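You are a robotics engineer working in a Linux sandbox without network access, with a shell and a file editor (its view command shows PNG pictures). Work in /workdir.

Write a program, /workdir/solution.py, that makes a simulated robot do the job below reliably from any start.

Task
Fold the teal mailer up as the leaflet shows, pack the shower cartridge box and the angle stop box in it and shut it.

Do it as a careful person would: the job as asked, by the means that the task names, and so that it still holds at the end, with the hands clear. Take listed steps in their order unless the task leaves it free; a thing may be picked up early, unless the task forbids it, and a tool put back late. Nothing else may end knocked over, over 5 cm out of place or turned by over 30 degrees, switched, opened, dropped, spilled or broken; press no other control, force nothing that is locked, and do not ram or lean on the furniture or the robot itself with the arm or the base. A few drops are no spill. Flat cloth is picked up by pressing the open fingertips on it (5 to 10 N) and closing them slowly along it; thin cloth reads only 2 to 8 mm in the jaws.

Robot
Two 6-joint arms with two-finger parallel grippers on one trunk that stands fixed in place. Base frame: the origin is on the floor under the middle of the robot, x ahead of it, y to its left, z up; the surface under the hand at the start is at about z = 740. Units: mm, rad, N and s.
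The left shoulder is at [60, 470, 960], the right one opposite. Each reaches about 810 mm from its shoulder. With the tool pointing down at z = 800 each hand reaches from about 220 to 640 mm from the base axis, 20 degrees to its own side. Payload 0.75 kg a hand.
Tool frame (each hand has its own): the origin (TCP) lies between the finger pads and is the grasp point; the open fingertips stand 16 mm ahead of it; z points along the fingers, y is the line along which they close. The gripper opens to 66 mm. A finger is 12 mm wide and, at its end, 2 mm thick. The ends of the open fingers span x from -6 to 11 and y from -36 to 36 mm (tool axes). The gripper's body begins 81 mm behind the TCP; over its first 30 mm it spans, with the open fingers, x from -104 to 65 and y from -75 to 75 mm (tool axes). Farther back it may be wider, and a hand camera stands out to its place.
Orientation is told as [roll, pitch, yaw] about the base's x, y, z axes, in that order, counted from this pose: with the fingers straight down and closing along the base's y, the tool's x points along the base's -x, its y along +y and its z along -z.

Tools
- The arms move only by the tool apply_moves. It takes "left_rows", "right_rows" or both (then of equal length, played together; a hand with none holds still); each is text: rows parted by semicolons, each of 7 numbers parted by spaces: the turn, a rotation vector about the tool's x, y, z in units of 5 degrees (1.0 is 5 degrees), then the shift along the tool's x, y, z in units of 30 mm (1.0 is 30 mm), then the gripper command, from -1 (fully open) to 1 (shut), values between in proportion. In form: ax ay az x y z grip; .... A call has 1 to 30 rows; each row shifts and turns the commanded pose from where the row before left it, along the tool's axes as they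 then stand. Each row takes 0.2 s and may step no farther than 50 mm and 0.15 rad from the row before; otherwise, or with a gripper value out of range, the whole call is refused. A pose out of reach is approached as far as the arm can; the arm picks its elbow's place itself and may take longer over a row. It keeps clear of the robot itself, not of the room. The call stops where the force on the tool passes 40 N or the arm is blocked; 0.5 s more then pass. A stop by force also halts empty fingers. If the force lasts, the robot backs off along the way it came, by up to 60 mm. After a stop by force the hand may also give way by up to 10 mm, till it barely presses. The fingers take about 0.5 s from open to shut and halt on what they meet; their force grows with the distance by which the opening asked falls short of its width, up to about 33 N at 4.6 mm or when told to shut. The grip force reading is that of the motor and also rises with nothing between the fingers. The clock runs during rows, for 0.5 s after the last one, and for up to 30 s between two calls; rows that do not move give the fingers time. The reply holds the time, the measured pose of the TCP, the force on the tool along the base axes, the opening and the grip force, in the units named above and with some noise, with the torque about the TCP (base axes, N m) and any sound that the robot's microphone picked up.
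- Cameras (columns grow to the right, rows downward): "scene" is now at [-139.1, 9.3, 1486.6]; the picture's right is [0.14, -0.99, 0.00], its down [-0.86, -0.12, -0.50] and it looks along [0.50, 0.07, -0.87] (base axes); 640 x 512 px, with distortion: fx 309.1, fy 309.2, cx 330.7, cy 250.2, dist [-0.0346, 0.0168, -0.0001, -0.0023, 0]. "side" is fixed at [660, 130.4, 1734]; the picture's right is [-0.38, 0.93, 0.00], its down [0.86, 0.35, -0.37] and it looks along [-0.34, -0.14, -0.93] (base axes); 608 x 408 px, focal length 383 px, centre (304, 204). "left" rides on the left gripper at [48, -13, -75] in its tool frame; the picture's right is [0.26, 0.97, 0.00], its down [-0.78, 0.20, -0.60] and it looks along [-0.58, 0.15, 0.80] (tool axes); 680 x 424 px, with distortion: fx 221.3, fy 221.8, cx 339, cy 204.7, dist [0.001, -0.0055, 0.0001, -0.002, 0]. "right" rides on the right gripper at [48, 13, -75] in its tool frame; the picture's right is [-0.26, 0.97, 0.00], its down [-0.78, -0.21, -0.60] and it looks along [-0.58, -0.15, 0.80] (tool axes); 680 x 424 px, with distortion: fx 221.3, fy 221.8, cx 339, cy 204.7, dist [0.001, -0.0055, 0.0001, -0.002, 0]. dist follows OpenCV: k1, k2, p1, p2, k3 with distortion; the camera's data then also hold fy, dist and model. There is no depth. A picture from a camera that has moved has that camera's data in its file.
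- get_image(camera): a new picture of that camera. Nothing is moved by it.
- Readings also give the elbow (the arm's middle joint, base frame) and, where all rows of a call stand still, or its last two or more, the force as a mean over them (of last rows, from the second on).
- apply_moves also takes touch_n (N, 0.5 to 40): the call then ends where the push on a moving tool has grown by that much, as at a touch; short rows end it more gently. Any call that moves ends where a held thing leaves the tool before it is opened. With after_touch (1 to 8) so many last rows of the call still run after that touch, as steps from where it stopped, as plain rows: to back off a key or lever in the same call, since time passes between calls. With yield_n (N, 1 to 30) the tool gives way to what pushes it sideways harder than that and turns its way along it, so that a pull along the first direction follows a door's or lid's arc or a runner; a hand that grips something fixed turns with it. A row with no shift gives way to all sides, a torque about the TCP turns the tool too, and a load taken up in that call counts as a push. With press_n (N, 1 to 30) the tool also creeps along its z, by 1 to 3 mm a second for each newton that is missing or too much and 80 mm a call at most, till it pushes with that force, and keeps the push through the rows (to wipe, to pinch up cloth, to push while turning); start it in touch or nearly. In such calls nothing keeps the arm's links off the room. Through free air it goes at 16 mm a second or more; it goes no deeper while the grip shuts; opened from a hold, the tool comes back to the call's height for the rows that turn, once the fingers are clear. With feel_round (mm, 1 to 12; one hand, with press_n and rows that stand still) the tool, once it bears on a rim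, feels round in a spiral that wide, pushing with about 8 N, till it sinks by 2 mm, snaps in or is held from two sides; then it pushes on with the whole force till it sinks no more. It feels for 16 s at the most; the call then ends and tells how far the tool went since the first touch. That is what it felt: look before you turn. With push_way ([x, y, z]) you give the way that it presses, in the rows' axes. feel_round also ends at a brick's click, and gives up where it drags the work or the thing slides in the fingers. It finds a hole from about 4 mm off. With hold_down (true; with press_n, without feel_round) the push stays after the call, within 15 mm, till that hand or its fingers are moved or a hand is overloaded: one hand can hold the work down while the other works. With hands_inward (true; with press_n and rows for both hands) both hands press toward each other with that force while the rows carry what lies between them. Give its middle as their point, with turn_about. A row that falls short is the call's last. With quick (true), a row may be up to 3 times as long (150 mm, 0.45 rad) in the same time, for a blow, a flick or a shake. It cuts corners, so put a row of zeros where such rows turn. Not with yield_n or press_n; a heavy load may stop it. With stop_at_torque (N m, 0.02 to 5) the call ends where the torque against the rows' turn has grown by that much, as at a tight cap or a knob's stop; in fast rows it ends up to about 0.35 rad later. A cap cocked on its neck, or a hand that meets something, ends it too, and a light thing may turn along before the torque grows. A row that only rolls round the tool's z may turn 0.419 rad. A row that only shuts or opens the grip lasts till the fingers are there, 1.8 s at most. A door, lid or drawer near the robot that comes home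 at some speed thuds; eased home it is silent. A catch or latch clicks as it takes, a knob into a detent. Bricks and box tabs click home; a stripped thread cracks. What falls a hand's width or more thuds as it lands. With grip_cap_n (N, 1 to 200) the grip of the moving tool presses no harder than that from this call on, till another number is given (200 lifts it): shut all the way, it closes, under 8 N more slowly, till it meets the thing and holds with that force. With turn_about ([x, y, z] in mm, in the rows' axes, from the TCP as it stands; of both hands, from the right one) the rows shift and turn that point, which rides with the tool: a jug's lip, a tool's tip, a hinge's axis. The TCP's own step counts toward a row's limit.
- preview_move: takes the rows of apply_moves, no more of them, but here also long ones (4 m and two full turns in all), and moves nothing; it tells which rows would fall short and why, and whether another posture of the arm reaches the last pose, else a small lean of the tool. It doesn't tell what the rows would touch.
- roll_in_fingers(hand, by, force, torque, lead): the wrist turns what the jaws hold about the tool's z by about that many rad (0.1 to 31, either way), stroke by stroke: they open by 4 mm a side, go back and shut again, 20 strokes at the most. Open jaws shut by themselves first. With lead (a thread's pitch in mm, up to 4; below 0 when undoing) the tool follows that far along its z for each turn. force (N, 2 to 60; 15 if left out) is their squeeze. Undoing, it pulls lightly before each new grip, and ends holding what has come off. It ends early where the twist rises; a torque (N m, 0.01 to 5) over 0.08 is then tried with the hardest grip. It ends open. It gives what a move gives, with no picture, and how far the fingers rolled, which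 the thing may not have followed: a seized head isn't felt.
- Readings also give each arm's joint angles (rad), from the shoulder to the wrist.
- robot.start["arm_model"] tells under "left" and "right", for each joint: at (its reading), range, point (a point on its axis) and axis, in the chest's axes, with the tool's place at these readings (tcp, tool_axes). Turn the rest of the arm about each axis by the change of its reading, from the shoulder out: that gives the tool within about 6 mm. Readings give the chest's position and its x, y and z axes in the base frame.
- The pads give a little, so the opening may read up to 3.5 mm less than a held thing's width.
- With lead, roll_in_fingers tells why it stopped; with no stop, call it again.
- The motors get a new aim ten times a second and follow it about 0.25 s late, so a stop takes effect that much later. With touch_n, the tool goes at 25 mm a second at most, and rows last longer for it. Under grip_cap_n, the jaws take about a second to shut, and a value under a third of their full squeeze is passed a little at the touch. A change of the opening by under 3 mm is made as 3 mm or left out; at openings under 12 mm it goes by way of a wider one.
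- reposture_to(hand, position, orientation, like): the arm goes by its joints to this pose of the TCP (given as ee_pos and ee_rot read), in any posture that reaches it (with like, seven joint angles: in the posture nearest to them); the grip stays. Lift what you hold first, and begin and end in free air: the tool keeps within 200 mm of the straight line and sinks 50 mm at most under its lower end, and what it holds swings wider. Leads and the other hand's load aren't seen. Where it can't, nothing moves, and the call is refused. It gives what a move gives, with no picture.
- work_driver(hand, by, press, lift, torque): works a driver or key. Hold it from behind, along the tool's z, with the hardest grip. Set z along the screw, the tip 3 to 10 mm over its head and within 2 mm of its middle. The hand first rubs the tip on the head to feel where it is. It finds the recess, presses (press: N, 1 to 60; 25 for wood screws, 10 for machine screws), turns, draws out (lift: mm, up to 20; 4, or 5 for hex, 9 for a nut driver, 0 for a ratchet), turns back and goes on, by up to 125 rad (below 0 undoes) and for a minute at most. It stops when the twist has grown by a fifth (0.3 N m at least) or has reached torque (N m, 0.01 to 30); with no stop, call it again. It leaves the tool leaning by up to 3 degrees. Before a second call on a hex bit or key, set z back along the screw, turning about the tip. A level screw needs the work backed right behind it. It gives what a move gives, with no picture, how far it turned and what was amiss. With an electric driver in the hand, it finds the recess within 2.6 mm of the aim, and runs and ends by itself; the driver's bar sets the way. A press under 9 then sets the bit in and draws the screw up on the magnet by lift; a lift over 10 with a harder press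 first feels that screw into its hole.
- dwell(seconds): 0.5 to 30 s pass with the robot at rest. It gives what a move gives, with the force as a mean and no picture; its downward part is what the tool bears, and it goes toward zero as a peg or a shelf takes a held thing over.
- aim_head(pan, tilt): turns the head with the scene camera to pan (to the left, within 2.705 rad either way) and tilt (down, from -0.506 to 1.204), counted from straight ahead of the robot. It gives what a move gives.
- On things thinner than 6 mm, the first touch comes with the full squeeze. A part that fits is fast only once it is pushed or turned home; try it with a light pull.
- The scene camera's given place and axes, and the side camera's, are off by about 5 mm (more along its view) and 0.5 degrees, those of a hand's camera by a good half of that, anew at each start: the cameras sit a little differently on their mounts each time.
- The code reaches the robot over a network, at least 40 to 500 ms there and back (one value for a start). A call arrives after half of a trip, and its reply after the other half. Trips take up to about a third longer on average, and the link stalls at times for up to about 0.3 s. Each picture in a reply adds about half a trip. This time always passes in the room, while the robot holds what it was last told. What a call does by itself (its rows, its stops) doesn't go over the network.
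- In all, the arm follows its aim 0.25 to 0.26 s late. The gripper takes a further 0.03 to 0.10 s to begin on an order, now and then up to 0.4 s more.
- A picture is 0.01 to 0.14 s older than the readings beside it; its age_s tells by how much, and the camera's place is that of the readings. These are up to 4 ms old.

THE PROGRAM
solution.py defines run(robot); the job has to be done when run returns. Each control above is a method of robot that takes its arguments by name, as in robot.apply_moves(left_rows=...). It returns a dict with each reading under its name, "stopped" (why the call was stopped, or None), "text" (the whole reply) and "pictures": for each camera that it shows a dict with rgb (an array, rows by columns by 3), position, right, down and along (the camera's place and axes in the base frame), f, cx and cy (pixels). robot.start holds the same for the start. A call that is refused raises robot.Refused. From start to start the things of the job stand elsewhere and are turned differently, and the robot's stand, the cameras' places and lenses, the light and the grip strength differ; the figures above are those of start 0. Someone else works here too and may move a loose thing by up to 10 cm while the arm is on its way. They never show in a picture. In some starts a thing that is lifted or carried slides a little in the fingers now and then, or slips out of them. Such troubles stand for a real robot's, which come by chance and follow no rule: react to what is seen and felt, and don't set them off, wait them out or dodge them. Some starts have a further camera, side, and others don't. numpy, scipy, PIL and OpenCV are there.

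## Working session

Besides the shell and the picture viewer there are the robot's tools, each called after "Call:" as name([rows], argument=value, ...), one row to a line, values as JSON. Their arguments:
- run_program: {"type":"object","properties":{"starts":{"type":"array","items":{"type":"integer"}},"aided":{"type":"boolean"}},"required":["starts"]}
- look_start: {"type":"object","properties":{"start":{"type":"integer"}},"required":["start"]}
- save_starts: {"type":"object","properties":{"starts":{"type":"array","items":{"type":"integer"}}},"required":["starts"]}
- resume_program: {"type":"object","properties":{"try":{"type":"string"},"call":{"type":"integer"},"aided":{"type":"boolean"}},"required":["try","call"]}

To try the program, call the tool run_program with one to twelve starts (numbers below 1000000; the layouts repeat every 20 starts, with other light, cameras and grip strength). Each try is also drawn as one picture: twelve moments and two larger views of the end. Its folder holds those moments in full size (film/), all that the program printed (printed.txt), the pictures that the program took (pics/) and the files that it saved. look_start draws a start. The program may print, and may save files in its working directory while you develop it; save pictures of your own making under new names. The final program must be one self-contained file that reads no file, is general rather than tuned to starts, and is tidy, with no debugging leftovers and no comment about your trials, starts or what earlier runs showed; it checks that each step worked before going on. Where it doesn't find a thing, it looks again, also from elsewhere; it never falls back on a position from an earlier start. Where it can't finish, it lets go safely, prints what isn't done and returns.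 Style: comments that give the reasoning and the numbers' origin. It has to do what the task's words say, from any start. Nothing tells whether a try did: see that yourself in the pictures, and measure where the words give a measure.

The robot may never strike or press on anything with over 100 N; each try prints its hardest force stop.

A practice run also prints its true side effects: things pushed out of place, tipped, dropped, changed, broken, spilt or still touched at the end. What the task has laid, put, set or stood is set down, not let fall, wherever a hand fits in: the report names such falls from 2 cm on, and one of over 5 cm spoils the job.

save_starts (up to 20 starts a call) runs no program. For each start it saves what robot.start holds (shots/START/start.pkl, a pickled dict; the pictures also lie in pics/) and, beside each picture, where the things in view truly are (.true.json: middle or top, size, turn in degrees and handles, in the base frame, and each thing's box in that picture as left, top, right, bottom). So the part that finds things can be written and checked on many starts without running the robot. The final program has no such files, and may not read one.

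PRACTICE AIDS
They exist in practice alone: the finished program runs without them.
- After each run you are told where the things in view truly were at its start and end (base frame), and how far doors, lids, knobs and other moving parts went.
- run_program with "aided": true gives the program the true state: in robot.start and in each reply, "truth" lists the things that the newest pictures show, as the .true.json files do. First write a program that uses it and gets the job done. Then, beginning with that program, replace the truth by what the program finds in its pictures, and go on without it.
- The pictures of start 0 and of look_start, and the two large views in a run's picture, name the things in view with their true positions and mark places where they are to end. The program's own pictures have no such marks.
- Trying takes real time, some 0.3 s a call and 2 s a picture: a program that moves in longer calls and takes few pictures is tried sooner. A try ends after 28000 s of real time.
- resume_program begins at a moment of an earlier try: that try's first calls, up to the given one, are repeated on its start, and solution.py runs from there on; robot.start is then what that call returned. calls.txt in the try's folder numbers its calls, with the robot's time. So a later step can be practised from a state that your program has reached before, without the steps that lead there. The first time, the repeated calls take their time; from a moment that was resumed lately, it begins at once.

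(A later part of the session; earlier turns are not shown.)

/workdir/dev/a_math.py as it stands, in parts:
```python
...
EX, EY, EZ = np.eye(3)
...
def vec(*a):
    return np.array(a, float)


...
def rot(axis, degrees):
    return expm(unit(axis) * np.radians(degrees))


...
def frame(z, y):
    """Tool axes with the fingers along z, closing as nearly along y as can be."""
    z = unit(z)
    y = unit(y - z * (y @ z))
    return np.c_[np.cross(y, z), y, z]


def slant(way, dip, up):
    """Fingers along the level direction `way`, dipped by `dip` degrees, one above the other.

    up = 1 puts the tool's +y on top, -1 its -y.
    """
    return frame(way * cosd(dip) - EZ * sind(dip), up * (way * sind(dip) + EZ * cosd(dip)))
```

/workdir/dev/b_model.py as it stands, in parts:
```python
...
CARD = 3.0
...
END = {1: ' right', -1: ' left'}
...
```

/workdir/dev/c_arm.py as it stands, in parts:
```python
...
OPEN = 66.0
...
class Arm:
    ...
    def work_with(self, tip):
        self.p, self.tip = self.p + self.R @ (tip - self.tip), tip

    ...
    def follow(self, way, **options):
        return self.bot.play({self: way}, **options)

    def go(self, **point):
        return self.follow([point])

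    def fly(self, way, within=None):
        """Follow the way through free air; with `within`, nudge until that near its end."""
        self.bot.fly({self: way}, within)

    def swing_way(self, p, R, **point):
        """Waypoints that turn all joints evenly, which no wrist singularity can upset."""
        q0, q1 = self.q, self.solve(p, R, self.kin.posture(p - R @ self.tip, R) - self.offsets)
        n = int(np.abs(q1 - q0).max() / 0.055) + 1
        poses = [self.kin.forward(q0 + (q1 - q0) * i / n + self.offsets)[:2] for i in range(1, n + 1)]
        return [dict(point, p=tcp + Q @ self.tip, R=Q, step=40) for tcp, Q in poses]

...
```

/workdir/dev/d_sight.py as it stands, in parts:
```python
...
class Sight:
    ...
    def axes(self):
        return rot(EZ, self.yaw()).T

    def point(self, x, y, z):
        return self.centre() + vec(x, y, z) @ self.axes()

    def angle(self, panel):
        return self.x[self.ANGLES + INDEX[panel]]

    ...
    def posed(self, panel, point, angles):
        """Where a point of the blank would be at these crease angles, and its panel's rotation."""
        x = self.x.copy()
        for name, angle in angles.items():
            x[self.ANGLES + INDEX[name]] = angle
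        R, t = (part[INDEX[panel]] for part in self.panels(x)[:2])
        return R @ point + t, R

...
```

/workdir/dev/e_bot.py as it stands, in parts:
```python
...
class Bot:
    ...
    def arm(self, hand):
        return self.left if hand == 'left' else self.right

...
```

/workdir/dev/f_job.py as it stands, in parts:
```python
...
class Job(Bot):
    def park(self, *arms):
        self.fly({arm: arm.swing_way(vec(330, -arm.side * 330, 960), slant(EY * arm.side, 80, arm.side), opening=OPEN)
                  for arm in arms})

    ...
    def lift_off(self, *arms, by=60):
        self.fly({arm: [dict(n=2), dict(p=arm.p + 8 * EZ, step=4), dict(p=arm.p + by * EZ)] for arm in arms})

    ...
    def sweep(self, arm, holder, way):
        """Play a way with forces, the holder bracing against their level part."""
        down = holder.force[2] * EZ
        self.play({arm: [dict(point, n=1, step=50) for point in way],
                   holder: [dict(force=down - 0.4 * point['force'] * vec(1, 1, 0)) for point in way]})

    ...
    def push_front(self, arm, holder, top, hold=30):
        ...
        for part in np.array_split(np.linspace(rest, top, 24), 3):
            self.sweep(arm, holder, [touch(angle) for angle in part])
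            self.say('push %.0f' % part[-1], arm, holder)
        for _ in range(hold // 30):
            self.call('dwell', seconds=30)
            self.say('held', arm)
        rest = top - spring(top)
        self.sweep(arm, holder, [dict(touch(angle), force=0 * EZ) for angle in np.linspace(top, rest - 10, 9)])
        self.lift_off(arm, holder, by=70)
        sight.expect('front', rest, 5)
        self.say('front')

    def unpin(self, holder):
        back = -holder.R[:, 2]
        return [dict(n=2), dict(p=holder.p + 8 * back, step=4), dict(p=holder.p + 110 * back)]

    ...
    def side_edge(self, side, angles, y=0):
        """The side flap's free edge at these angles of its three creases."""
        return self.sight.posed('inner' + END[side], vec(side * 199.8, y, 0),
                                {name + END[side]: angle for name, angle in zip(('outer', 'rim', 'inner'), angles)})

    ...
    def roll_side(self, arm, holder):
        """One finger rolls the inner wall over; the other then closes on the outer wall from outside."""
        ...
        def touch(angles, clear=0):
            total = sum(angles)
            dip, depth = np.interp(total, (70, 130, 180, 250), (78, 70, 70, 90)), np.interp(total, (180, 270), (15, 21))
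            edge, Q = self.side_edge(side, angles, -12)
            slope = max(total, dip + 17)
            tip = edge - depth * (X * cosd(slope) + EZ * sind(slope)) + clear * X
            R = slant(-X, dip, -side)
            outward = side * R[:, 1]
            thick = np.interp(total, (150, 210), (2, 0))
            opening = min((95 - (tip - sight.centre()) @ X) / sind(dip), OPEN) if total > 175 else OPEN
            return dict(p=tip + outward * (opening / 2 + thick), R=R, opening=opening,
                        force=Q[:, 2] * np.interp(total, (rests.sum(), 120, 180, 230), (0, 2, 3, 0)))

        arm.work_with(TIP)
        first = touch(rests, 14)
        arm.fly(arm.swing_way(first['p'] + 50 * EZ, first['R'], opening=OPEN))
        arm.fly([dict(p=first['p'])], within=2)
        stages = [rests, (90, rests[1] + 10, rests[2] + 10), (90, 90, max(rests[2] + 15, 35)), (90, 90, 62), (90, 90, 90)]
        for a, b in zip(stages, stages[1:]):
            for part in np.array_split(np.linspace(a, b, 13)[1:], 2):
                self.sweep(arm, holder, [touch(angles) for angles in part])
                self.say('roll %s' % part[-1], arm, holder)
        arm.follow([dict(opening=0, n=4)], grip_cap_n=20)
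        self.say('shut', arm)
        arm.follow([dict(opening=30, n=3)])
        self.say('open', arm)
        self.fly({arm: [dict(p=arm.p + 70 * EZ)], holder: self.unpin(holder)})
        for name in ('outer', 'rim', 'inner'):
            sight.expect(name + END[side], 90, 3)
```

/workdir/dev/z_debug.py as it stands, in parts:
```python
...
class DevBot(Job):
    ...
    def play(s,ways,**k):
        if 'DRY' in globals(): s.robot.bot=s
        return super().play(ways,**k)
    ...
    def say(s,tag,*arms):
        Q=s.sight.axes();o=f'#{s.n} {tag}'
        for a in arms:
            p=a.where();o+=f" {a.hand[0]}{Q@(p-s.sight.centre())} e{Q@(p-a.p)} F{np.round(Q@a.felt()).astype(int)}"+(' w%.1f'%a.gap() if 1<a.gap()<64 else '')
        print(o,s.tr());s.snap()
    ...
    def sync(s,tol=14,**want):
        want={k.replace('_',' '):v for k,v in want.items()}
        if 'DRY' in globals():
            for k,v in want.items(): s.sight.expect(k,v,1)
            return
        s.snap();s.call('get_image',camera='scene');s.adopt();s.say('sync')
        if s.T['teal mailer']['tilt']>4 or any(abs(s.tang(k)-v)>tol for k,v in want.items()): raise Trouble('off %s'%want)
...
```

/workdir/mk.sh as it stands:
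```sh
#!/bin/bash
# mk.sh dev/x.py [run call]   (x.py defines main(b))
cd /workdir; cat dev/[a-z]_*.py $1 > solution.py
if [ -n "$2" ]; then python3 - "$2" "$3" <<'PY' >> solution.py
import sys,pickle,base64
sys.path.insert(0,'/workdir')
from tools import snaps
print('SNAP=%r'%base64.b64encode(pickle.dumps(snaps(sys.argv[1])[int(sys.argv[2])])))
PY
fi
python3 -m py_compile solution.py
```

Call:
resume_program(try="036_start5", call=161, aided=true)

```text
start 5: the program ran to its end; ended at 614 s after 46 calls; force stops 0; side effects: none; picture: runs/037_start5/film.png
truly, at the start (base frame, mm): teal mailer middle [402.0, -22.0, 741.0], turned -88.0 degrees; shower cartridge box middle [488.0, 238.0, 757.0], turned -36.0 degrees; teal mailer inside top [406.0, -22.0, 743.0], turned -88.0 degrees; angle stop box middle [405.0, -358.0, 756.0], turned 173.0 degrees; teal mailer right inner wall middle [407.0, -198.0, 741.0], turned to 0.0 degrees (shut 90.0, open 0.0); teal mailer left front ear middle [323.0, 88.0, 741.0], turned to -0.0 degrees (shut 90.0, open 0.0); teal mailer right wall top middle [406.0, -170.0, 741.0], turned to -0.0 degrees (shut 90.0, open 0.0); teal mailer right outer wall middle [405.0, -141.0, 741.0], turned to -0.0 degrees (shut 90.0, open 0.0); teal mailer right front ear middle [330.0, -137.0, 741.0], turned to -0.0 degrees (shut 90.0, open 0.0); teal mailer left wall top middle [398.0, 126.0, 741.0], turned to -0.0 degrees (shut 90.0, open 0.0); teal mailer left inner wall middle [397.0, 154.0, 741.0], turned to 0.0 degrees (shut 90.0, open 0.0); teal mailer left outer wall middle [398.0, 97.0, 741.0], turned to -0.0 degrees (shut 90.0, open 0.0); teal mailer right back ear middle [481.0, -132.0, 741.0], turned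 to 0.0 degrees (shut 90.0, open 0.0); teal mailer front wall middle [325.0, -24.0, 741.0], turned to 0.0 degrees (shut 90.0, open 0.0); teal mailer left back ear middle [474.0, 92.0, 741.0], turned to 0.0 degrees (shut 90.0, open 0.0); teal mailer right lid wing middle [558.0, -118.0, 741.0], turned to 0.0 degrees (shut 90.0, open 0.0)
truly, at the end (base frame, mm): teal mailer middle [347.0, -15.0, 741.0], turned -90.0 degrees; shower cartridge box middle [488.0, 238.0, 757.0], turned -36.0 degrees; teal mailer inside top [351.0, -15.0, 743.0], turned -90.0 degrees; angle stop box middle [405.0, -358.0, 756.0], turned 173.0 degrees; teal mailer right inner wall middle [347.0, -117.0, 803.0], turned to 64.0 degrees (shut 90.0, open 0.0); teal mailer right wall top middle [347.0, -137.0, 787.0], turned to 28.3 degrees (shut 90.0, open 0.0); teal mailer right front ear middle [309.0, -106.0, 771.0], turned to 86.7 degrees (shut 90.0, open 0.0); teal mailer right outer wall middle [347.0, -123.0, 763.0], turned to 55.1 degrees (shut 90.0, open 0.0); teal mailer right back ear middle [384.0, -106.0, 771.0], turned to 86.2 degrees (shut 90.0, open 0.0); teal mailer left front ear middle [309.0, 82.0, 771.0], turned to 72.9 degrees (shut 90.0, open 0.0); teal mailer right lid wing middle [427.0, -115.0, 839.0], turned to 1.4 degrees (shut 90.0, open 0.0); teal mailer left lid wing middle [423.0, 85.0, 840.0], turned to 14.4 degrees (shut 90.0, open 0.0); teal mailer left back ear middle [384.0, 78.0, 771.0], turned to 82.5 degrees (shut 90.0, open 0.0); teal mailer lid middle [427.0, -15.0, 838.0], turned to 0.6 degrees (shut 90.0, open 0.0); teal mailer left outer wall middle [347.0, 104.0, 742.0], turned to 0.9 degrees (shut 90.0, open 0.0); teal mailer front wall middle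 [288.0, -14.0, 766.0], turned to 73.1 degrees (shut 90.0, open 0.0)
truly, parts that move: teal mailer right inner wall turns from 90 (shut) to 0 (open) degrees: 0 at the start, 0 to 112 on the way, 64 at the end; teal mailer left front ear turns from 90 (shut) to 0 (open) degrees: -0 at the start, -0.9 to 151 on the way, 72.9 at the end; teal mailer right wall top turns from 90 (shut) to 0 (open) degrees: -0 at the start, -0 to 53.2 on the way, 28.3 at the end; teal mailer right outer wall turns from 90 (shut) to 0 (open) degrees: -0 at the start, -0.1 to 95.7 on the way, 55.1 at the end; teal mailer right front ear turns from 90 (shut) to 0 (open) degrees: -0 at the start, -1.3 to 145.1 on the way, 86.7 at the end; teal mailer left wall top turns from 90 (shut) to 0 (open) degrees: -0 at the start, -0 to 0.1 on the way, 0.1 at the end; teal mailer left inner wall turns from 90 (shut) to 0 (open) degrees: 0 at the start, 0 to 0 on the way, -0 at the end; teal mailer left outer wall turns from 90 (shut) to 0 (open) degrees: -0 at the start, -0 to 0.9 on the way, 0.9 at the end
 g8 18:12 w-5 g9 27:18 w-5 g8 36:26 w-5 g10 ir=8 back=73 M=(349 -7 742 y-90 t0)
#175 sync 
#185 under r[198.9   3.2   1. ] e[17.6 13.2 -1. ] F[18 -5 18] M=(349 -7 741 y-90 t0)
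#186 side 30 r[161.9 -10.7  51.3] e[ 0.7 -0.7 -1.7] F[ 0 -1 -5] l[-45.4 -22.8   1.8] e[-0.4 -0.8 -1.2] F[-2 -2 17] ir=16 rr=7 or=28
#187 side 63 r[122.6  -8.8  79.5] e[ 1.4  1.2 -2.6] F[ 2 -1 -4] l[-45.5 -22.7   1.8] e[-0.5 -0.7 -1.2] F[-1 -1 18] or=61
#188 side 97 r[74.9 -9.3 77.3] e[ 3.1  0.7 -6.7] F[ 5 -3  4] l[-45.5 -22.7   1.8] e[-0.5 -0.7 -1.2] F[-1  0 18] ir=17 rr=9 or=95 fer=106 ber=106
#191 side ir=10 rr=1 or=54 fer=87 ber=86 back=72
#192 sync 
#196 roll [72.2  6.4 15.5] r[144.  -11.4  79.8] e[ 0.9  0.6 -1.5] F[ 4 -3  2] l[-45.6 -22.7   1.8] e[-0.6 -0.7 -1.2] F[ 0 -1 18] ir=11 rr=2 or=75
#197 roll [90.  11.4 20.5] r[109.5 -11.1  74.5] e[ 0.9  0.9 -2.8] F[ 4 -2  3] l[-45.5 -22.6   1.8] e[-0.5 -0.6 -1.2] F[-2  0 18] ir=17 rr=8 or=92 fer=95 ber=95
#198 roll [90.  50.7 27.8] r[ 87.5 -10.4  52.8] e[-0.1  1.6 -0.5] F[ 2 -2  5] l[-45.5 -22.6   1.8] e[-0.5 -0.6 -1.2] F[-1 -1 20] ir=27 rr=44 or=94 fer=102 ber=103
#199 roll [90. 90. 35.] r[75.6 -9.4 32.2] e[-1.9  2.6 -0.4] F[ 2 -2  4] w37.4 l[-45.5 -22.7   1.8] e[-0.5 -0.7 -1.2] F[ 1 -1 16] ir=73 rr=53 or=93 fer=103
#200 roll [90.  90.  48.5] r[77.7 -9.6 30.8] e[-2.4  2.4  1.8] F[ 4 -2  6] w29.3 l[-45.6 -22.6   1.8] e[-0.6 -0.6 -1.2] F[-1 -1 18] ir=88 rr=50 or=91 fer=96 ber=96
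!! 201 apply_moves stopped in row 6 (right hand): the held thing left the tool; the commanded pose is now the measured one 
#201 roll [90. 90. 62.] r[82.2 -9.4 30.2] e[0. 0. 0.] F[0 0 1] w21.1 l[-45.5 -23.1   1.9] e[0. 0. 0.] F[-3 -1  2] ir=109 rr=42 or=89 fer=89 ber=89
#202 roll [90. 90. 76.] r[82.8 -9.6 27.3] e[-3.8  2.4  2.3] F[-4  2  5] w24.6 l[-45.  -22.4   2.2] e[0.5 0.7 0.3] F[1 0 0] ir=108 M=(349 -9 741 y-90 t0)
#203 roll [90. 90. 90.] r[83.7 -9.7 27.4] e[-6.3  2.3  2.6] F[-6  2  2] w24.3 l[-45.  -22.4   2.2] e[0.5 0.7 0.3] F[0 0 0] ir=110 fel=88 rr=40 front=73 back=73 M=(348 -10 742 y-90 t0)
#204 shut r[84.6 -9.9 27.2] e[-5.4  2.1  2.4] F[-4  2  1] w22.4 ir=112 M=(348 -10 741 y-90 t0)
#205 open r[ 87.4 -10.6  25.4] e[-2.6  1.4  0.6] F[-4  1  1] w30.6 ir=107 fel=78 bel=82 M=(348 -14 741 y-90 t0)
#207 sync ir=64 fel=73 rr=28 or=55 fer=87 ol=1 ber=86 M=(347 -15 741 y-90 t0)
TROUBLE off {'outer right': 90, 'rim right': 90, 'inner right': 90}
END 207 ir=64 fel=73 rr=28 or=55 fer=87 ol=1 ber=86 front=73 bel=82 wr=1 back=73 wl=14 lid=1 M=(347 -15 741 y-90 t0)
```

```bash
cd /workdir
python3 - <<'E'
s=open('dev/f_job.py').read()
s+='''
    def hold_ears(self, arm):
        """Press the two ears of the arm's own side down, which draws the front and back walls upright."""
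        sight, side = self.sight, arm.side
        X, Y, _ = sight.axes()
        R = frame(slant(-side * X, 36, 1)[:, 2], Y * side)
        R = min((R, R @ rot(EZ, 180)), key=lambda R: R[2, 0])
        arm.work_with(vec(16, 0, -8))  # the fingers' underside, 24 mm from their tips

        def touch(t):
            a, b = (sight.posed(wall + ' ear' + END[side], vec(side * 121, way * 93.5, CARD / 2),
                                {wall: sight.angle(wall) * (1 - t) + 91 * t})[0] for wall, way in (('back', 1), ('front', -1)))
            return dict(p=(a + b) / 2, opening=(a - b) @ Y - 16 - 4 * t, force=-(2 + 5 * t) * EZ)

        first = touch(0)
        arm.fly(arm.swing_way(first['p'] + 50 * EZ, R, opening=first['opening']))
        arm.fly([dict(p=first['p'] + 6 * EZ)], within=1.5)
        arm.follow([touch(t) for t in np.linspace(0, 1, 8)] + [dict(force=-10 * EZ, n=2)])
        self.say('ears held', arm)
'''
s=s.replace("""        self.fly({arm: [dict(p=arm.p + 70 * EZ)], holder: self.unpin(holder)})
        for name in ('outer'""","""        self.lift_off(arm, holder, by=70)
        for name in ('outer'""")
s=s.replace("""        self.play({arm: [dict(point, n=1, step=50) for point in way],
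                   holder: [dict(force=down - 0.4 * point['force'] * vec(1, 1, 0)) for point in way]})""","""        if not self.play({arm: [dict(point, n=1, step=50) for point in way],
                          holder: [dict(force=down - 0.4 * point['force'] * vec(1, 1, 0)) for point in way]}):
            holder.go(force=down, n=2)""")
open('dev/f_job.py','w').write(s)
E
cat > dev/x15.py <<'E'
def main(b):
    S=b.sight;L,R=b.arms
    b.S['verbose']=0
    b.sync()
    for A,H in ((R,L),):
        s=A.side;e=END[s];b.S['panel']='inner'+e
        H.fly(b.unpin(H));b.sync()
        b.hold_ears(H);b.sync()
        b.roll_side(A,H);b.sync(**{'outer'+e:90,'rim'+e:90,'inner'+e:90})
    b.park(L,R);b.sync()
E
./mk.sh dev/x15.py 037 192; python3 dry.py 5 2>&1 | tail -22
```

```text
   ** CLOSE 193 ['main:1116'] {'left finger in flight floor': 11}
   ** CLOSE 203 ['roll_side:1005', 'sweep:801'] {'right inner right': 6}
dry ok ['END 212 ir=10 fel=90 rr=1 or=54 fer=87 ber=86 front=72 bel=83 wr=1 back=72 wl=14 lid=1 M=(349 -7 741 y-90 t0)']
```

Call:
resume_program(try="037_start5", call=192, aided=true)

```text
start 5: the program ran to its end; ended at 627 s after 22 calls; force stops 0; side effects: return box right side is still touched; return box right inner is still touched; picture: runs/038_start5/film.png
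truly, at the start (base frame, mm): teal mailer middle [402.0, -22.0, 741.0], turned -88.0 degrees; shower cartridge box middle [488.0, 238.0, 757.0], turned -36.0 degrees; teal mailer inside top [406.0, -22.0, 743.0], turned -88.0 degrees; angle stop box middle [405.0, -358.0, 756.0], turned 173.0 degrees; teal mailer right inner wall middle [407.0, -198.0, 741.0], turned to 0.0 degrees (shut 90.0, open 0.0); teal mailer left front ear middle [323.0, 88.0, 741.0], turned to -0.0 degrees (shut 90.0, open 0.0); teal mailer right wall top middle [406.0, -170.0, 741.0], turned to -0.0 degrees (shut 90.0, open 0.0); teal mailer right outer wall middle [405.0, -141.0, 741.0], turned to -0.0 degrees (shut 90.0, open 0.0); teal mailer right front ear middle [330.0, -137.0, 741.0], turned to -0.0 degrees (shut 90.0, open 0.0); teal mailer left wall top middle [398.0, 126.0, 741.0], turned to -0.0 degrees (shut 90.0, open 0.0); teal mailer left inner wall middle [397.0, 154.0, 741.0], turned to 0.0 degrees (shut 90.0, open 0.0); teal mailer left outer wall middle [398.0, 97.0, 741.0], turned to -0.0 degrees (shut 90.0, open 0.0); teal mailer right back ear middle [481.0, -132.0, 741.0], turned to 0.0 degrees (shut 90.0, open 0.0); teal mailer front wall middle [325.0, -24.0, 741.0], turned to 0.0 degrees (shut 90.0, open 0.0); teal mailer left back ear middle [474.0, 92.0, 741.0], turned to 0.0 degrees (shut 90.0, open 0.0); teal mailer right lid wing middle [558.0, -118.0, 741.0], turned to 0.0 degrees (shut 90.0, open 0.0)
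truly, at the end (base frame, mm): teal mailer middle [342.0, -27.0, 784.0], turned -89.0 degrees; shower cartridge box middle [488.0, 238.0, 757.0], turned -36.0 degrees; teal mailer inside top [346.0, -26.0, 785.0], turned -89.0 degrees; angle stop box middle [405.0, -358.0, 756.0], turned 173.0 degrees; teal mailer right wall top middle [354.0, -109.0, 853.0], turned to 45.1 degrees (shut 90.0, open 0.0); teal mailer right inner wall middle [351.0, -93.0, 835.0], turned to 93.9 degrees (shut 90.0, open 0.0); teal mailer right front ear middle [316.0, -110.0, 834.0], turned to 88.6 degrees (shut 90.0, open 0.0); teal mailer right outer wall middle [349.0, -115.0, 827.0], turned to 86.4 degrees (shut 90.0, open 0.0); teal mailer right back ear middle [383.0, -111.0, 821.0], turned to 88.5 degrees (shut 90.0, open 0.0); teal mailer left front ear middle [313.0, 67.0, 800.0], turned to 90.0 degrees (shut 90.0, open 0.0); teal mailer left lid wing middle [424.0, 89.0, 850.0], turned to 14.4 degrees (shut 90.0, open 0.0); teal mailer left back ear middle [380.0, 71.0, 787.0], turned to 77.4 degrees (shut 90.0, open 0.0); teal mailer front wall middle [292.0, -21.0, 819.0], turned to 80.8 degrees (shut 90.0, open 0.0); teal mailer left outer wall middle [340.0, 90.0, 763.0], turned to 1.6 degrees (shut 90.0, open 0.0); teal mailer right lid wing middle [432.0, -108.0, 886.0], turned to 1.4 degrees (shut 90.0, open 0.0); teal mailer back wall middle [402.0, -23.0, 798.0], turned to 78.9 degrees (shut 90.0, open 0.0)
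truly, parts that move: teal mailer right inner wall turns from 90 (shut) to 0 (open) degrees: 0 at the start, 0 to 122.1 on the way, 93.9 at the end; teal mailer left front ear turns from 90 (shut) to 0 (open) degrees: -0 at the start, -0 to 92.8 on the way, 90 at the end; teal mailer right wall top turns from 90 (shut) to 0 (open) degrees: -0 at the start, -0 to 63.2 on the way, 45.1 at the end; teal mailer right outer wall turns from 90 (shut) to 0 (open) degrees: -0 at the start, -0.1 to 95.7 on the way, 86.4 at the end; teal mailer right front ear turns from 90 (shut) to 0 (open) degrees: -0 at the start, -0 to 108.2 on the way, 88.6 at the end; teal mailer left wall top turns from 90 (shut) to 0 (open) degrees: -0 at the start, -0 to 0.1 on the way, 0.1 at the end; teal mailer left inner wall turns from 90 (shut) to 0 (open) degrees: 0 at the start, 0 to 0 on the way, -0 at the end; teal mailer left outer wall turns from 90 (shut) to 0 (open) degrees: -0 at the start, -0 to 1.6 on the way, 1.6 at the end
#193 sync 
#195 sync M=(350 -7 741 y-90 t0)
#198 ears held l[-91.3   2.9  44.5] e[0.6 2.8 1.5] F[ 0 -1 14] w18.2 fel=92 front=80 bel=84 back=76 lid=0 M=(350 -7 742 y-90 t0)
#199 sync 
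#203 roll [72.2  6.4 15.5] r[141.6 -11.4  78.2] e[-1.4  0.6 -3.1] F[ 3 -4  1] l[-91.2   3.1  44.5] e[0.7 3.  1.6] F[-1 -1 13] w18.4 ir=12 rr=3 or=77 M=(349 -7 741 y-90 t0)
#204 roll [90.  11.4 20.5] r[108.5 -11.   73.2] e[ 0.   1.  -4.1] F[ 5 -3  2] l[-91.1   3.   44.5] e[0.8 2.9 1.6] F[-2 -2 14] w18.6 ir=19 rr=10 or=91 fer=96 ber=94
#205 roll [90.  50.7 27.8] r[ 87.7 -10.4  49.2] e[ 0.   1.6 -4.1] F[ 4 -1  3] l[-91.    3.1  44.5] e[0.9 3.  1.6] F[-1 -2 16] w18.6 ir=26 rr=53 or=93 fer=104 ber=100 bel=85
#206 roll [90. 90. 35.] r[77.  -9.1 30.1] e[-0.5  2.9 -2.5] F[ 3 -2  3] w39.7 l[-90.9   3.1  44.6] e[1.  3.  1.7] F[ 0  0 14] w18.7 ir=66 rr=63 or=90 fer=93 ber=96 front=79
#207 roll [90.  90.  48.5] r[80.  -9.4 26.7] e[-0.1  2.6 -2.4] F[ 3 -2  3] w29.9 l[-91.1   3.1  44.4] e[0.8 2.9 1.5] F[ 0 -1 15] w18.6 ir=88 fel=93 rr=58 or=88 fer=89 ber=89 front=80 M=(349 -6 741 y-90 t0)
#208 roll [90. 90. 62.] r[81.9 -9.4 24.7] e[-1.3  2.6 -1.9] F[ 3 -2  3] w24.8 l[-91.1   3.1  44.3] e[0.8 2.9 1.4] F[ 1  0 14] w18.4 ir=98 rr=56 or=89
#209 roll [90. 90. 76.] r[83.2 -9.8 23.7] e[-3.3  2.2 -1.4] F[-4  2 -1] w18.6 l[-91.1   3.1  44.2] e[0.8 2.9 1.3] F[ 0  0 13] w18.4 ir=108 rr=53 back=77 M=(349 -6 742 y-90 t0)
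#210 roll [90. 90. 90.] r[ 84.9 -11.4  23.8] e[-5.1  0.6 -1. ] F[-8  1 -3] w16.3 l[-91.3   3.5  44.1] e[0.6 3.4 1.2] F[ 0  1 13] w19.0 ir=113 fel=92 rr=52 or=90 bel=82 M=(349 -7 742 y-91 t0)
#211 shut r[ 87.1 -11.3  23.6] e[-2.9  0.7 -1.2] F[-7  2 -1] w10.4 ir=122 rr=53 fer=90 ber=90 bel=80 back=78 M=(349 -7 741 y-91 t0)
#212 open r[ 87.1 -11.   24.5] e[-2.9  1.  -0.3] F[-6  1 -1] w30.1 ir=112 fel=91 rr=46 or=89 fer=89 ber=89 front=81 back=79 M=(349 -7 742 y-91 t0)
#214 sync ir=94 fel=90 rr=45 or=86 ol=2 ber=88 bel=77 M=(342 -27 784 y-89 t15)
TROUBLE off {'outer right': 90, 'rim right': 90, 'inner right': 90}
END 214 ir=94 fel=90 rr=45 or=86 fer=89 ol=2 ber=88 front=81 bel=77 wr=1 back=79 wl=14 M=(342 -27 784 y-89 t15)
```

```bash
cd /workdir
python3 - <<'E'
s=open('dev/f_job.py').read()
s=s.replace("np.interp(total, (180, 270), (15, 21))","np.interp(total, (110, 160, 185, 270), (16, 30, 31, 12))")
s=s.replace("(90, 90, max(rests[2] + 15, 35)), (90, 90, 62)","(90, 92, max(rests[2] + 12, 25)), (90, 92, 58)")
s=s.replace("""        arm.follow([dict(opening=30, n=3)])
        self.say('open', arm)
        self.lift_off(arm, holder, by=70)
""","""        arm.follow([dict(opening=50, n=3)])
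        self.say('open', arm)
        self.lift_off(arm, by=70)
        holder.fly(self.unpin(holder))
""")
s=s.replace("(0, 2, 3, 0)))","(0, 2, 4, 0)))")
open('dev/f_job.py','w').write(s)
E
cat > dev/x15.py <<'E'
def main(b):
    S=b.sight;L,R=b.arms
    b.S['verbose']=0
    b.sync()
    for A,H in ((R,L),):
        s=A.side;e=END[s];b.S['panel']='inner'+e
        b.roll_side(A,H);b.sync(**{'outer'+e:90,'rim'+e:90,'inner'+e:90})
    b.park(L,R);b.sync()
E
./mk.sh dev/x15.py 037 192; python3 dry.py 5 2>&1 | tail -22
```

```text
   ** CLOSE 199 ['roll_side:1005', 'sweep:801'] {'right inner right': 10}
   ** CLOSE 205 ['main:1117', 'roll_side:1009'] {'right inner right': 4}
   ** CLOSE 206 ['roll_side:1011', 'lift_off:717'] {'right inner right': 4, 'right finger in flight outer right': 5, 'right finger in flight rim right': 5, 'right finger in flight inner right': 5}
dry ok ['END 209 ir=10 fel=90 rr=1 or=54 fer=87 ber=86 front=72 bel=83 wr=1 back=72 wl=14 lid=1 M=(349 -7 741 y-90 t0)']
```

Call:
resume_program(try="037_start5", call=192, aided=true)

```text
start 5: the program ran to its end; ended at 619 s after 18 calls; force stops 0; side effects: none; picture: runs/039_start5/film.png
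truly, at the start (base frame, mm): teal mailer middle [402.0, -22.0, 741.0], turned -88.0 degrees; shower cartridge box middle [488.0, 238.0, 757.0], turned -36.0 degrees; teal mailer inside top [406.0, -22.0, 743.0], turned -88.0 degrees; angle stop box middle [405.0, -358.0, 756.0], turned 173.0 degrees; teal mailer right inner wall middle [407.0, -198.0, 741.0], turned to 0.0 degrees (shut 90.0, open 0.0); teal mailer left front ear middle [323.0, 88.0, 741.0], turned to -0.0 degrees (shut 90.0, open 0.0); teal mailer right wall top middle [406.0, -170.0, 741.0], turned to -0.0 degrees (shut 90.0, open 0.0); teal mailer right outer wall middle [405.0, -141.0, 741.0], turned to -0.0 degrees (shut 90.0, open 0.0); teal mailer right front ear middle [330.0, -137.0, 741.0], turned to -0.0 degrees (shut 90.0, open 0.0); teal mailer left wall top middle [398.0, 126.0, 741.0], turned to -0.0 degrees (shut 90.0, open 0.0); teal mailer left inner wall middle [397.0, 154.0, 741.0], turned to 0.0 degrees (shut 90.0, open 0.0); teal mailer left outer wall middle [398.0, 97.0, 741.0], turned to -0.0 degrees (shut 90.0, open 0.0); teal mailer right back ear middle [481.0, -132.0, 741.0], turned to 0.0 degrees (shut 90.0, open 0.0); teal mailer front wall middle [325.0, -24.0, 741.0], turned to 0.0 degrees (shut 90.0, open 0.0); teal mailer left back ear middle [474.0, 92.0, 741.0], turned to 0.0 degrees (shut 90.0, open 0.0); teal mailer right lid wing middle [558.0, -118.0, 741.0], turned to 0.0 degrees (shut 90.0, open 0.0)
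truly, at the end (base frame, mm): teal mailer middle [350.0, -7.0, 741.0], turned -90.0 degrees; shower cartridge box middle [488.0, 238.0, 757.0], turned -36.0 degrees; teal mailer inside top [354.0, -7.0, 743.0], turned -90.0 degrees; angle stop box middle [405.0, -358.0, 756.0], turned 173.0 degrees; teal mailer right inner wall middle [350.0, -108.0, 803.0], turned to 64.1 degrees (shut 90.0, open 0.0); teal mailer right wall top middle [350.0, -129.0, 787.0], turned to 29.7 degrees (shut 90.0, open 0.0); teal mailer right front ear middle [313.0, -98.0, 771.0], turned to 86.7 degrees (shut 90.0, open 0.0); teal mailer right outer wall middle [350.0, -115.0, 763.0], turned to 55.4 degrees (shut 90.0, open 0.0); teal mailer right back ear middle [387.0, -98.0, 771.0], turned to 85.8 degrees (shut 90.0, open 0.0); teal mailer left front ear middle [313.0, 83.0, 771.0], turned to 90.2 degrees (shut 90.0, open 0.0); teal mailer right lid wing middle [431.0, -107.0, 839.0], turned to 1.4 degrees (shut 90.0, open 0.0); teal mailer left lid wing middle [427.0, 93.0, 840.0], turned to 14.4 degrees (shut 90.0, open 0.0); teal mailer left back ear middle [387.0, 86.0, 771.0], turned to 82.6 degrees (shut 90.0, open 0.0); teal mailer front wall middle [291.0, -7.0, 766.0], turned to 73.5 degrees (shut 90.0, open 0.0); teal mailer left outer wall middle [350.0, 112.0, 742.0], turned to 0.0 degrees (shut 90.0, open 0.0); teal mailer lid middle [431.0, -7.0, 838.0], turned to 0.8 degrees (shut 90.0, open 0.0)
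truly, parts that move: teal mailer right inner wall turns from 90 (shut) to 0 (open) degrees: 0 at the start, 0 to 111 on the way, 64.1 at the end; teal mailer left front ear turns from 90 (shut) to 0 (open) degrees: -0 at the start, -0 to 90.2 on the way, 90.2 at the end; teal mailer right wall top turns from 90 (shut) to 0 (open) degrees: -0 at the start, -0 to 57.9 on the way, 29.7 at the end; teal mailer right outer wall turns from 90 (shut) to 0 (open) degrees: -0 at the start, -0 to 94.3 on the way, 55.4 at the end; teal mailer right front ear turns from 90 (shut) to 0 (open) degrees: -0 at the start, -0 to 103.7 on the way, 86.7 at the end; teal mailer left wall top turns from 90 (shut) to 0 (open) degrees: -0 at the start, -0 to 0.1 on the way, 0.1 at the end; teal mailer left inner wall turns from 90 (shut) to 0 (open) degrees: 0 at the start, 0 to 0 on the way, -0 at the end; teal mailer left outer wall turns from 90 (shut) to 0 (open) degrees: -0 at the start, -0 to -0 on the way, 0 at the end
#193 sync 
#197 roll [72.2  6.4 15.5] r[141.9 -12.   79.4] e[-1.3  0.  -0.8] F[ 3 -2  0] l[-45.6 -22.6   2. ] e[-0.6 -0.6 -1. ] F[ 0  0 18] ir=11 rr=2 or=76
#198 roll [90.  11.4 20.5] r[110.6 -12.   71.8] e[-0.2  0.  -1.8] F[ 4 -3  3] l[-45.5 -22.5   2. ] e[-0.5 -0.5 -1. ] F[-1 -1 18] ir=17 rr=8 or=92 fer=96 ber=96
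#199 roll [90.  51.7 22.8] r[100.1 -11.6  52.2] e[-2.9  0.4  0.9] F[ 2 -2  6] l[-45.5 -22.5   2. ] e[-0.5 -0.5 -1. ] F[ 0 -1 19] ir=26 rr=38 or=94 fer=104 ber=104
#200 roll [90. 92. 25.] r[80.2 -8.8 39.6] e[-0.3  3.2 -0.6] F[ 3 -2  4] w43.0 l[-45.6 -22.5   2. ] e[-0.6 -0.5 -1. ] F[-1  0 18] ir=57 rr=58 or=92 fer=101 ber=102 front=73 back=71
#201 roll [90.  92.  41.5] r[80.2 -8.6 35.2] e[-0.5  3.4  1.9] F[ 3 -3  5] w29.0 l[-45.6 -22.6   2. ] e[-0.6 -0.6 -1. ] F[ 0 -2 18] ir=80 rr=54 or=87 fer=88 ber=88
!! 202 apply_moves stopped in row 6 (right hand): the held thing left the tool; the commanded pose is now the measured one 
#203 roll [90. 92. 58.] r[80.6 -7.2 31.1] e[-0.   0.6 -0.1] F[0 0 0] w25.4 l[-45.2 -22.1   1.8] e[ 0.6  0.8 -0.5] F[-1 -1 18] ir=104 rr=41 or=89 fer=89 ber=89 M=(350 -7 741 y-90 t0)
#204 roll [90. 91. 74.] r[81.2 -6.9 30. ] e[-4.5  5.1  9.5] F[ 1 -2 19] w23.0 l[-45.3 -21.9   1.7] e[ 0.5  1.  -0.6] F[ 0  0 18] ir=108
#205 roll [90. 90. 90.] r[81.3 -6.9 29.3] e[-8.7  5.1 13.5] F[ 0 -2 21] w23.0 l[-45.3 -21.9   1.7] e[ 0.5  1.  -0.6] F[ 0 -1 19] fer=90 ber=90 back=72
#206 shut r[81.7 -6.9 28.8] e[-8.3  5.1 13. ] F[ 0 -1 20] w21.9 ir=111 rr=40 fer=89 ber=89
#207 open r[86.4 -8.5 17.4] e[-3.6  3.5  1.6] F[-1  0  5] w50.1 ir=108 front=74
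#210 sync ir=64 rr=30 or=55 fer=87 ber=86 back=73
TROUBLE off {'outer right': 90, 'rim right': 90, 'inner right': 90}
END 210 ir=64 fel=90 rr=30 or=55 fer=87 ber=86 front=74 bel=83 wr=1 back=73 wl=14 lid=1 M=(350 -7 741 y-90 t0)
```

```bash
cd /workdir
python3 - <<'E'
s=open('dev/f_job.py').read()
a=s.index("        arm.work_with(vec(16, 0, -8))")
s=s[:a]+'''        arm.work_with(vec(21, 0, -25))  # the fingers' underside, 41 mm from their tips

        def touch(t):
            a, b = (sight.posed(wall + ' ear' + END[side], vec(side * 113, way * 98.5, CARD / 2),
                                {wall: sight.angle(wall) * (1 - t) + 92 * t})[0] for wall, way in (('back', 1), ('front', -1)))
            return dict(p=(a + b) / 2, opening=min((a - b) @ Y - 20, OPEN), force=-10 * EZ)

        first = touch(0)
        arm.fly(arm.swing_way(first['p'] + 50 * EZ, R, opening=first['opening']))
        arm.fly([dict(p=first['p'] + 6 * EZ)], within=1.5)
        arm.follow([dict(first, n=4)])
        self.say('on ears', arm)
        for t in (0.25, 0.5, 0.75, 1):
            arm.follow([dict(touch(t), n=2)])
            self.say('ears held', arm)
'''
open('dev/f_job.py','w').write(s)
E
cat > dev/x15.py <<'E'
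def main(b):
    S=b.sight;L,R=b.arms
    b.S['verbose']=0
    b.sync()
    for A,H in ((R,L),):
        s=A.side;e=END[s];b.S['panel']='inner'+e
        H.fly(b.unpin(H));b.sync()
        b.hold_ears(H);b.sync(tol=7,front=90,back=90)
        b.roll_side(A,H);b.sync(**{'outer'+e:90,'rim'+e:90,'inner'+e:90})
    b.park(L,R);b.sync()
E
sed -i 's/np.interp(total, (110, 160, 185, 270), (16, 30, 31, 12))/np.interp(total, (110, 160, 185, 270), (16, 26, 26, 16))/' dev/f_job.py
./mk.sh dev/x15.py 037 192; python3 dry.py 5 2>&1 | tail -22
```

```text
   ** CLOSE 193 ['main:1120'] {'left finger in flight floor': 11}
   ** CLOSE 195 ['main:1121', 'hold_ears:1031'] {'left wing left': 10}
   ** CLOSE 196 ['main:1121', 'hold_ears:1032'] {'left wing left': 9}
   ** CLOSE 197 ['main:1121', 'hold_ears:1035'] {'left wing left': 9}
   ** CLOSE 198 ['main:1121', 'hold_ears:1035'] {'left wing left': 9}
   ** CLOSE 199 ['main:1121', 'hold_ears:1035'] {'left wing left': 9}
   ** CLOSE 200 ['main:1121', 'hold_ears:1035'] {'left wing left': 8}
   ** CLOSE 204 ['roll_side:1005', 'sweep:801'] {'left wing left': -1}
   ** CLOSE 205 ['roll_side:1005', 'sweep:801'] {'left wing left': -1}
   ** CLOSE 206 ['roll_side:1005', 'sweep:801'] {'left wing left': -1, 'right wing right': 8}
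   ** CLOSE 207 ['roll_side:1005', 'sweep:801'] {'left wing left': -1, 'right lid': 11, 'right wing right': 3, 'right inner right': 8}
   ** CLOSE 208 ['roll_side:1005', 'sweep:801'] {'left wing left': -1, 'right lid': 7, 'right wing right': 3}
   ** CLOSE 209 ['roll_side:1005', 'sweep:801'] {'left wing left': -1, 'right lid': 4, 'right wing right': 3}
   ** CLOSE 210 ['roll_side:1005', 'sweep:801'] {'left wing left': -1, 'right lid': 4, 'right wing right': 3}
   ** CLOSE 211 ['roll_side:1005', 'sweep:801'] {'left wing left': -1, 'right lid': 4, 'right wing right': 3}
   ** CLOSE 212 ['main:1122', 'roll_side:1007'] {'right lid': 5, 'right wing right': 3}
   ** CLOSE 213 ['main:1122', 'roll_side:1009'] {'right lid': 5, 'right wing right': 3, 'right inner right': 6}
   ** CLOSE 214 ['roll_side:1011', 'lift_off:717'] {'right lid': 5, 'right tuck': 8, 'right wing right': 3, 'right inner right': 6, 'right finger in flight outer right': 8, 'right finger in flight rim right': 6, 'right finger in flight inner right': 7}
   ** CLOSE 215 ['main:1122', 'roll_side:1012'] {'left wing left': -2, 'left finger in flight wing left': 8}
dry ok ['END 217 ir=10 fel=90 rr=1 or=54 fer=87 ber=86 front=72 bel=83 wr=1 back=72 wl=14 lid=1 M=(349 -7 741 y-90 t0)']
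```

Call:
resume_program(try="037_start5", call=192, aided=true)

```text
start 5: the program ran to its end; ended at 599 s after 12 calls; force stops 0; side effects: return box left front ear is still touched; return box left dust is still touched; return box left back ear is still touched; picture: runs/040_start5/film.png
truly, at the start (base frame, mm): teal mailer middle [402.0, -22.0, 741.0], turned -88.0 degrees; shower cartridge box middle [488.0, 238.0, 757.0], turned -36.0 degrees; teal mailer inside top [406.0, -22.0, 743.0], turned -88.0 degrees; angle stop box middle [405.0, -358.0, 756.0], turned 173.0 degrees; teal mailer right inner wall middle [407.0, -198.0, 741.0], turned to 0.0 degrees (shut 90.0, open 0.0); teal mailer left front ear middle [323.0, 88.0, 741.0], turned to -0.0 degrees (shut 90.0, open 0.0); teal mailer right wall top middle [406.0, -170.0, 741.0], turned to -0.0 degrees (shut 90.0, open 0.0); teal mailer right outer wall middle [405.0, -141.0, 741.0], turned to -0.0 degrees (shut 90.0, open 0.0); teal mailer right front ear middle [330.0, -137.0, 741.0], turned to -0.0 degrees (shut 90.0, open 0.0); teal mailer left wall top middle [398.0, 126.0, 741.0], turned to -0.0 degrees (shut 90.0, open 0.0); teal mailer left inner wall middle [397.0, 154.0, 741.0], turned to 0.0 degrees (shut 90.0, open 0.0); teal mailer left outer wall middle [398.0, 97.0, 741.0], turned to -0.0 degrees (shut 90.0, open 0.0); teal mailer right back ear middle [481.0, -132.0, 741.0], turned to 0.0 degrees (shut 90.0, open 0.0); teal mailer front wall middle [325.0, -24.0, 741.0], turned to 0.0 degrees (shut 90.0, open 0.0); teal mailer left back ear middle [474.0, 92.0, 741.0], turned to 0.0 degrees (shut 90.0, open 0.0); teal mailer right lid wing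 middle [558.0, -118.0, 741.0], turned to 0.0 degrees (shut 90.0, open 0.0)
truly, at the end (base frame, mm): teal mailer middle [350.0, -7.0, 741.0], turned -91.0 degrees; shower cartridge box middle [488.0, 238.0, 757.0], turned -36.0 degrees; teal mailer inside top [354.0, -7.0, 743.0], turned -91.0 degrees; angle stop box middle [405.0, -358.0, 756.0], turned 173.0 degrees; teal mailer left front ear middle [322.0, 85.0, 765.0], turned to 87.3 degrees (shut 90.0, open 0.0); teal mailer left back ear middle [388.0, 85.0, 770.0], turned to 82.5 degrees (shut 90.0, open 0.0); teal mailer left outer wall middle [352.0, 112.0, 742.0], turned to 0.0 degrees (shut 90.0, open 0.0); teal mailer front wall middle [299.0, -6.0, 767.0], turned to 90.4 degrees (shut 90.0, open 0.0); teal mailer back wall middle [408.0, -8.0, 766.0], turned to 75.1 degrees (shut 90.0, open 0.0); teal mailer left wall top middle [352.0, 141.0, 742.0], turned to 0.1 degrees (shut 90.0, open 0.0); teal mailer left lid wing middle [428.0, 92.0, 840.0], turned to 10.6 degrees (shut 90.0, open 0.0); teal mailer lid middle [429.0, -8.0, 839.0], turned to -1.7 degrees (shut 90.0, open 0.0); teal mailer right inner wall middle [348.0, -144.0, 811.0], turned to 10.5 degrees (shut 90.0, open 0.0); teal mailer left inner wall middle [353.0, 169.0, 742.0], turned to -0.0 degrees (shut 90.0, open 0.0); teal mailer right wall top middle [348.0, -132.0, 786.0], turned to 1.4 degrees (shut 90.0, open 0.0); teal mailer right front ear middle [320.0, -98.0, 765.0], turned to 86.8 degrees (shut 90.0, open 0.0)
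truly, parts that move: teal mailer right inner wall turns from 90 (shut) to 0 (open) degrees: 0 at the start, 0 to 10.5 on the way, 10.5 at the end; teal mailer left front ear turns from 90 (shut) to 0 (open) degrees: -0 at the start, -0 to 91.5 on the way, 87.3 at the end; teal mailer right wall top turns from 90 (shut) to 0 (open) degrees: -0 at the start, -0 to 1.4 on the way, 1.4 at the end; teal mailer right outer wall turns from 90 (shut) to 0 (open) degrees: -0 at the start, -0 to -0 on the way, -0 at the end; teal mailer right front ear turns from 90 (shut) to 0 (open) degrees: -0 at the start, -0 to 86.8 on the way, 86.8 at the end; teal mailer left wall top turns from 90 (shut) to 0 (open) degrees: -0 at the start, -0 to 0.1 on the way, 0.1 at the end; teal mailer left inner wall turns from 90 (shut) to 0 (open) degrees: 0 at the start, 0 to 0 on the way, -0 at the end; teal mailer left outer wall turns from 90 (shut) to 0 (open) degrees: -0 at the start, -0 to -0 on the way, 0 at the end
#193 sync 
#195 sync M=(350 -7 741 y-90 t0)
#199 on ears l[-93.   -3.2  50.5] e[-1.5 -3.4 -2.7] F[-1 -2 13] fel=92 back=74 M=(350 -7 742 y-91 t0)
#200 ears held l[-92.5  -2.9  49.7] e[-1.  -3.  -2.7] F[-2 -2 14] w59.4 fel=91 front=76 bel=82 back=76 wl=10 lid=-1 M=(350 -7 741 y-91 t0)
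#201 ears held l[-92.7  -2.9  48.8] e[-1.2 -3.  -2.4] F[-2 -1 11] w49.9 fel=90 front=80 bel=80 lid=-2
#202 ears held l[-91.7  -2.7  47.1] e[-0.2 -2.8 -2.5] F[-4 -3 12] w41.6 fel=88 front=85 bel=82 wl=11
#203 ears held l[-91.   -2.   45.5] e[ 0.4 -2.1 -2.1] F[-3 -3 15] w33.3 fel=87 front=90 back=75
#204 sync 
TROUBLE off {'front': 90, 'back': 90}
END 204 ir=10 fel=87 rr=1 or=54 fer=87 ber=86 front=90 bel=82 wr=1 back=75 wl=11 lid=-2 M=(350 -7 741 y-91 t0)
```

```bash
cd /workdir && python3 - <<'E'
s=open('dev/f_job.py').read()
a=s.index("    def hold_ears")
h=s[a:].replace("slant(-side * X, 36, 1)","slant(-side * X, 25, 1)").replace("vec(21, 0, -25))  # the fingers' underside, 41 mm","vec(19.5, 0, -20))  # the fingers' underside, 36 mm").replace("@ Y - 20,","@ Y - 19,")
s=s[:a]+h
s=s.replace("edge, Q = self.side_edge(side, angles, -12)","edge, Q = self.side_edge(side, angles, -23)")
open('dev/f_job.py','w').write(s)
E
./mk.sh dev/x15.py 037 192; python3 dry.py 5 2>&1 | tail -22
```

```text
   ** CLOSE 193 ['main:1120'] {'left finger in flight floor': 11}
   ** CLOSE 195 ['main:1121', 'hold_ears:1031'] {'left wing left': 10}
   ** CLOSE 196 ['main:1121', 'hold_ears:1032'] {'left wing left': 11}
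   ** CLOSE 204 ['roll_side:1005', 'sweep:801'] {'left wing left': 4}
   ** CLOSE 205 ['roll_side:1005', 'sweep:801'] {'left wing left': 4}
   ** CLOSE 206 ['roll_side:1005', 'sweep:801'] {'left wing left': 4}
   ** CLOSE 207 ['roll_side:1005', 'sweep:801'] {'left wing left': 4, 'right inner right': 8}
   ** CLOSE 208 ['roll_side:1005', 'sweep:801'] {'left wing left': 4}
   ** CLOSE 209 ['roll_side:1005', 'sweep:801'] {'left wing left': 4}
   ** CLOSE 210 ['roll_side:1005', 'sweep:801'] {'left wing left': 4}
   ** CLOSE 211 ['roll_side:1005', 'sweep:801'] {'left wing left': 4}
   ** CLOSE 213 ['main:1122', 'roll_side:1009'] {'right inner right': 5}
   ** CLOSE 214 ['roll_side:1011', 'lift_off:717'] {'right inner right': 5, 'right finger in flight outer right': 8, 'right finger in flight rim right': 5, 'right finger in flight inner right': 7}
   ** CLOSE 215 ['main:1122', 'roll_side:1012'] {'left wing left': 4, 'left finger in flight wing left': 10}
dry ok ['END 217 ir=10 fel=90 rr=1 or=54 fer=87 ber=86 front=72 bel=83 wr=1 back=72 wl=14 lid=1 M=(349 -7 741 y-90 t0)']
```

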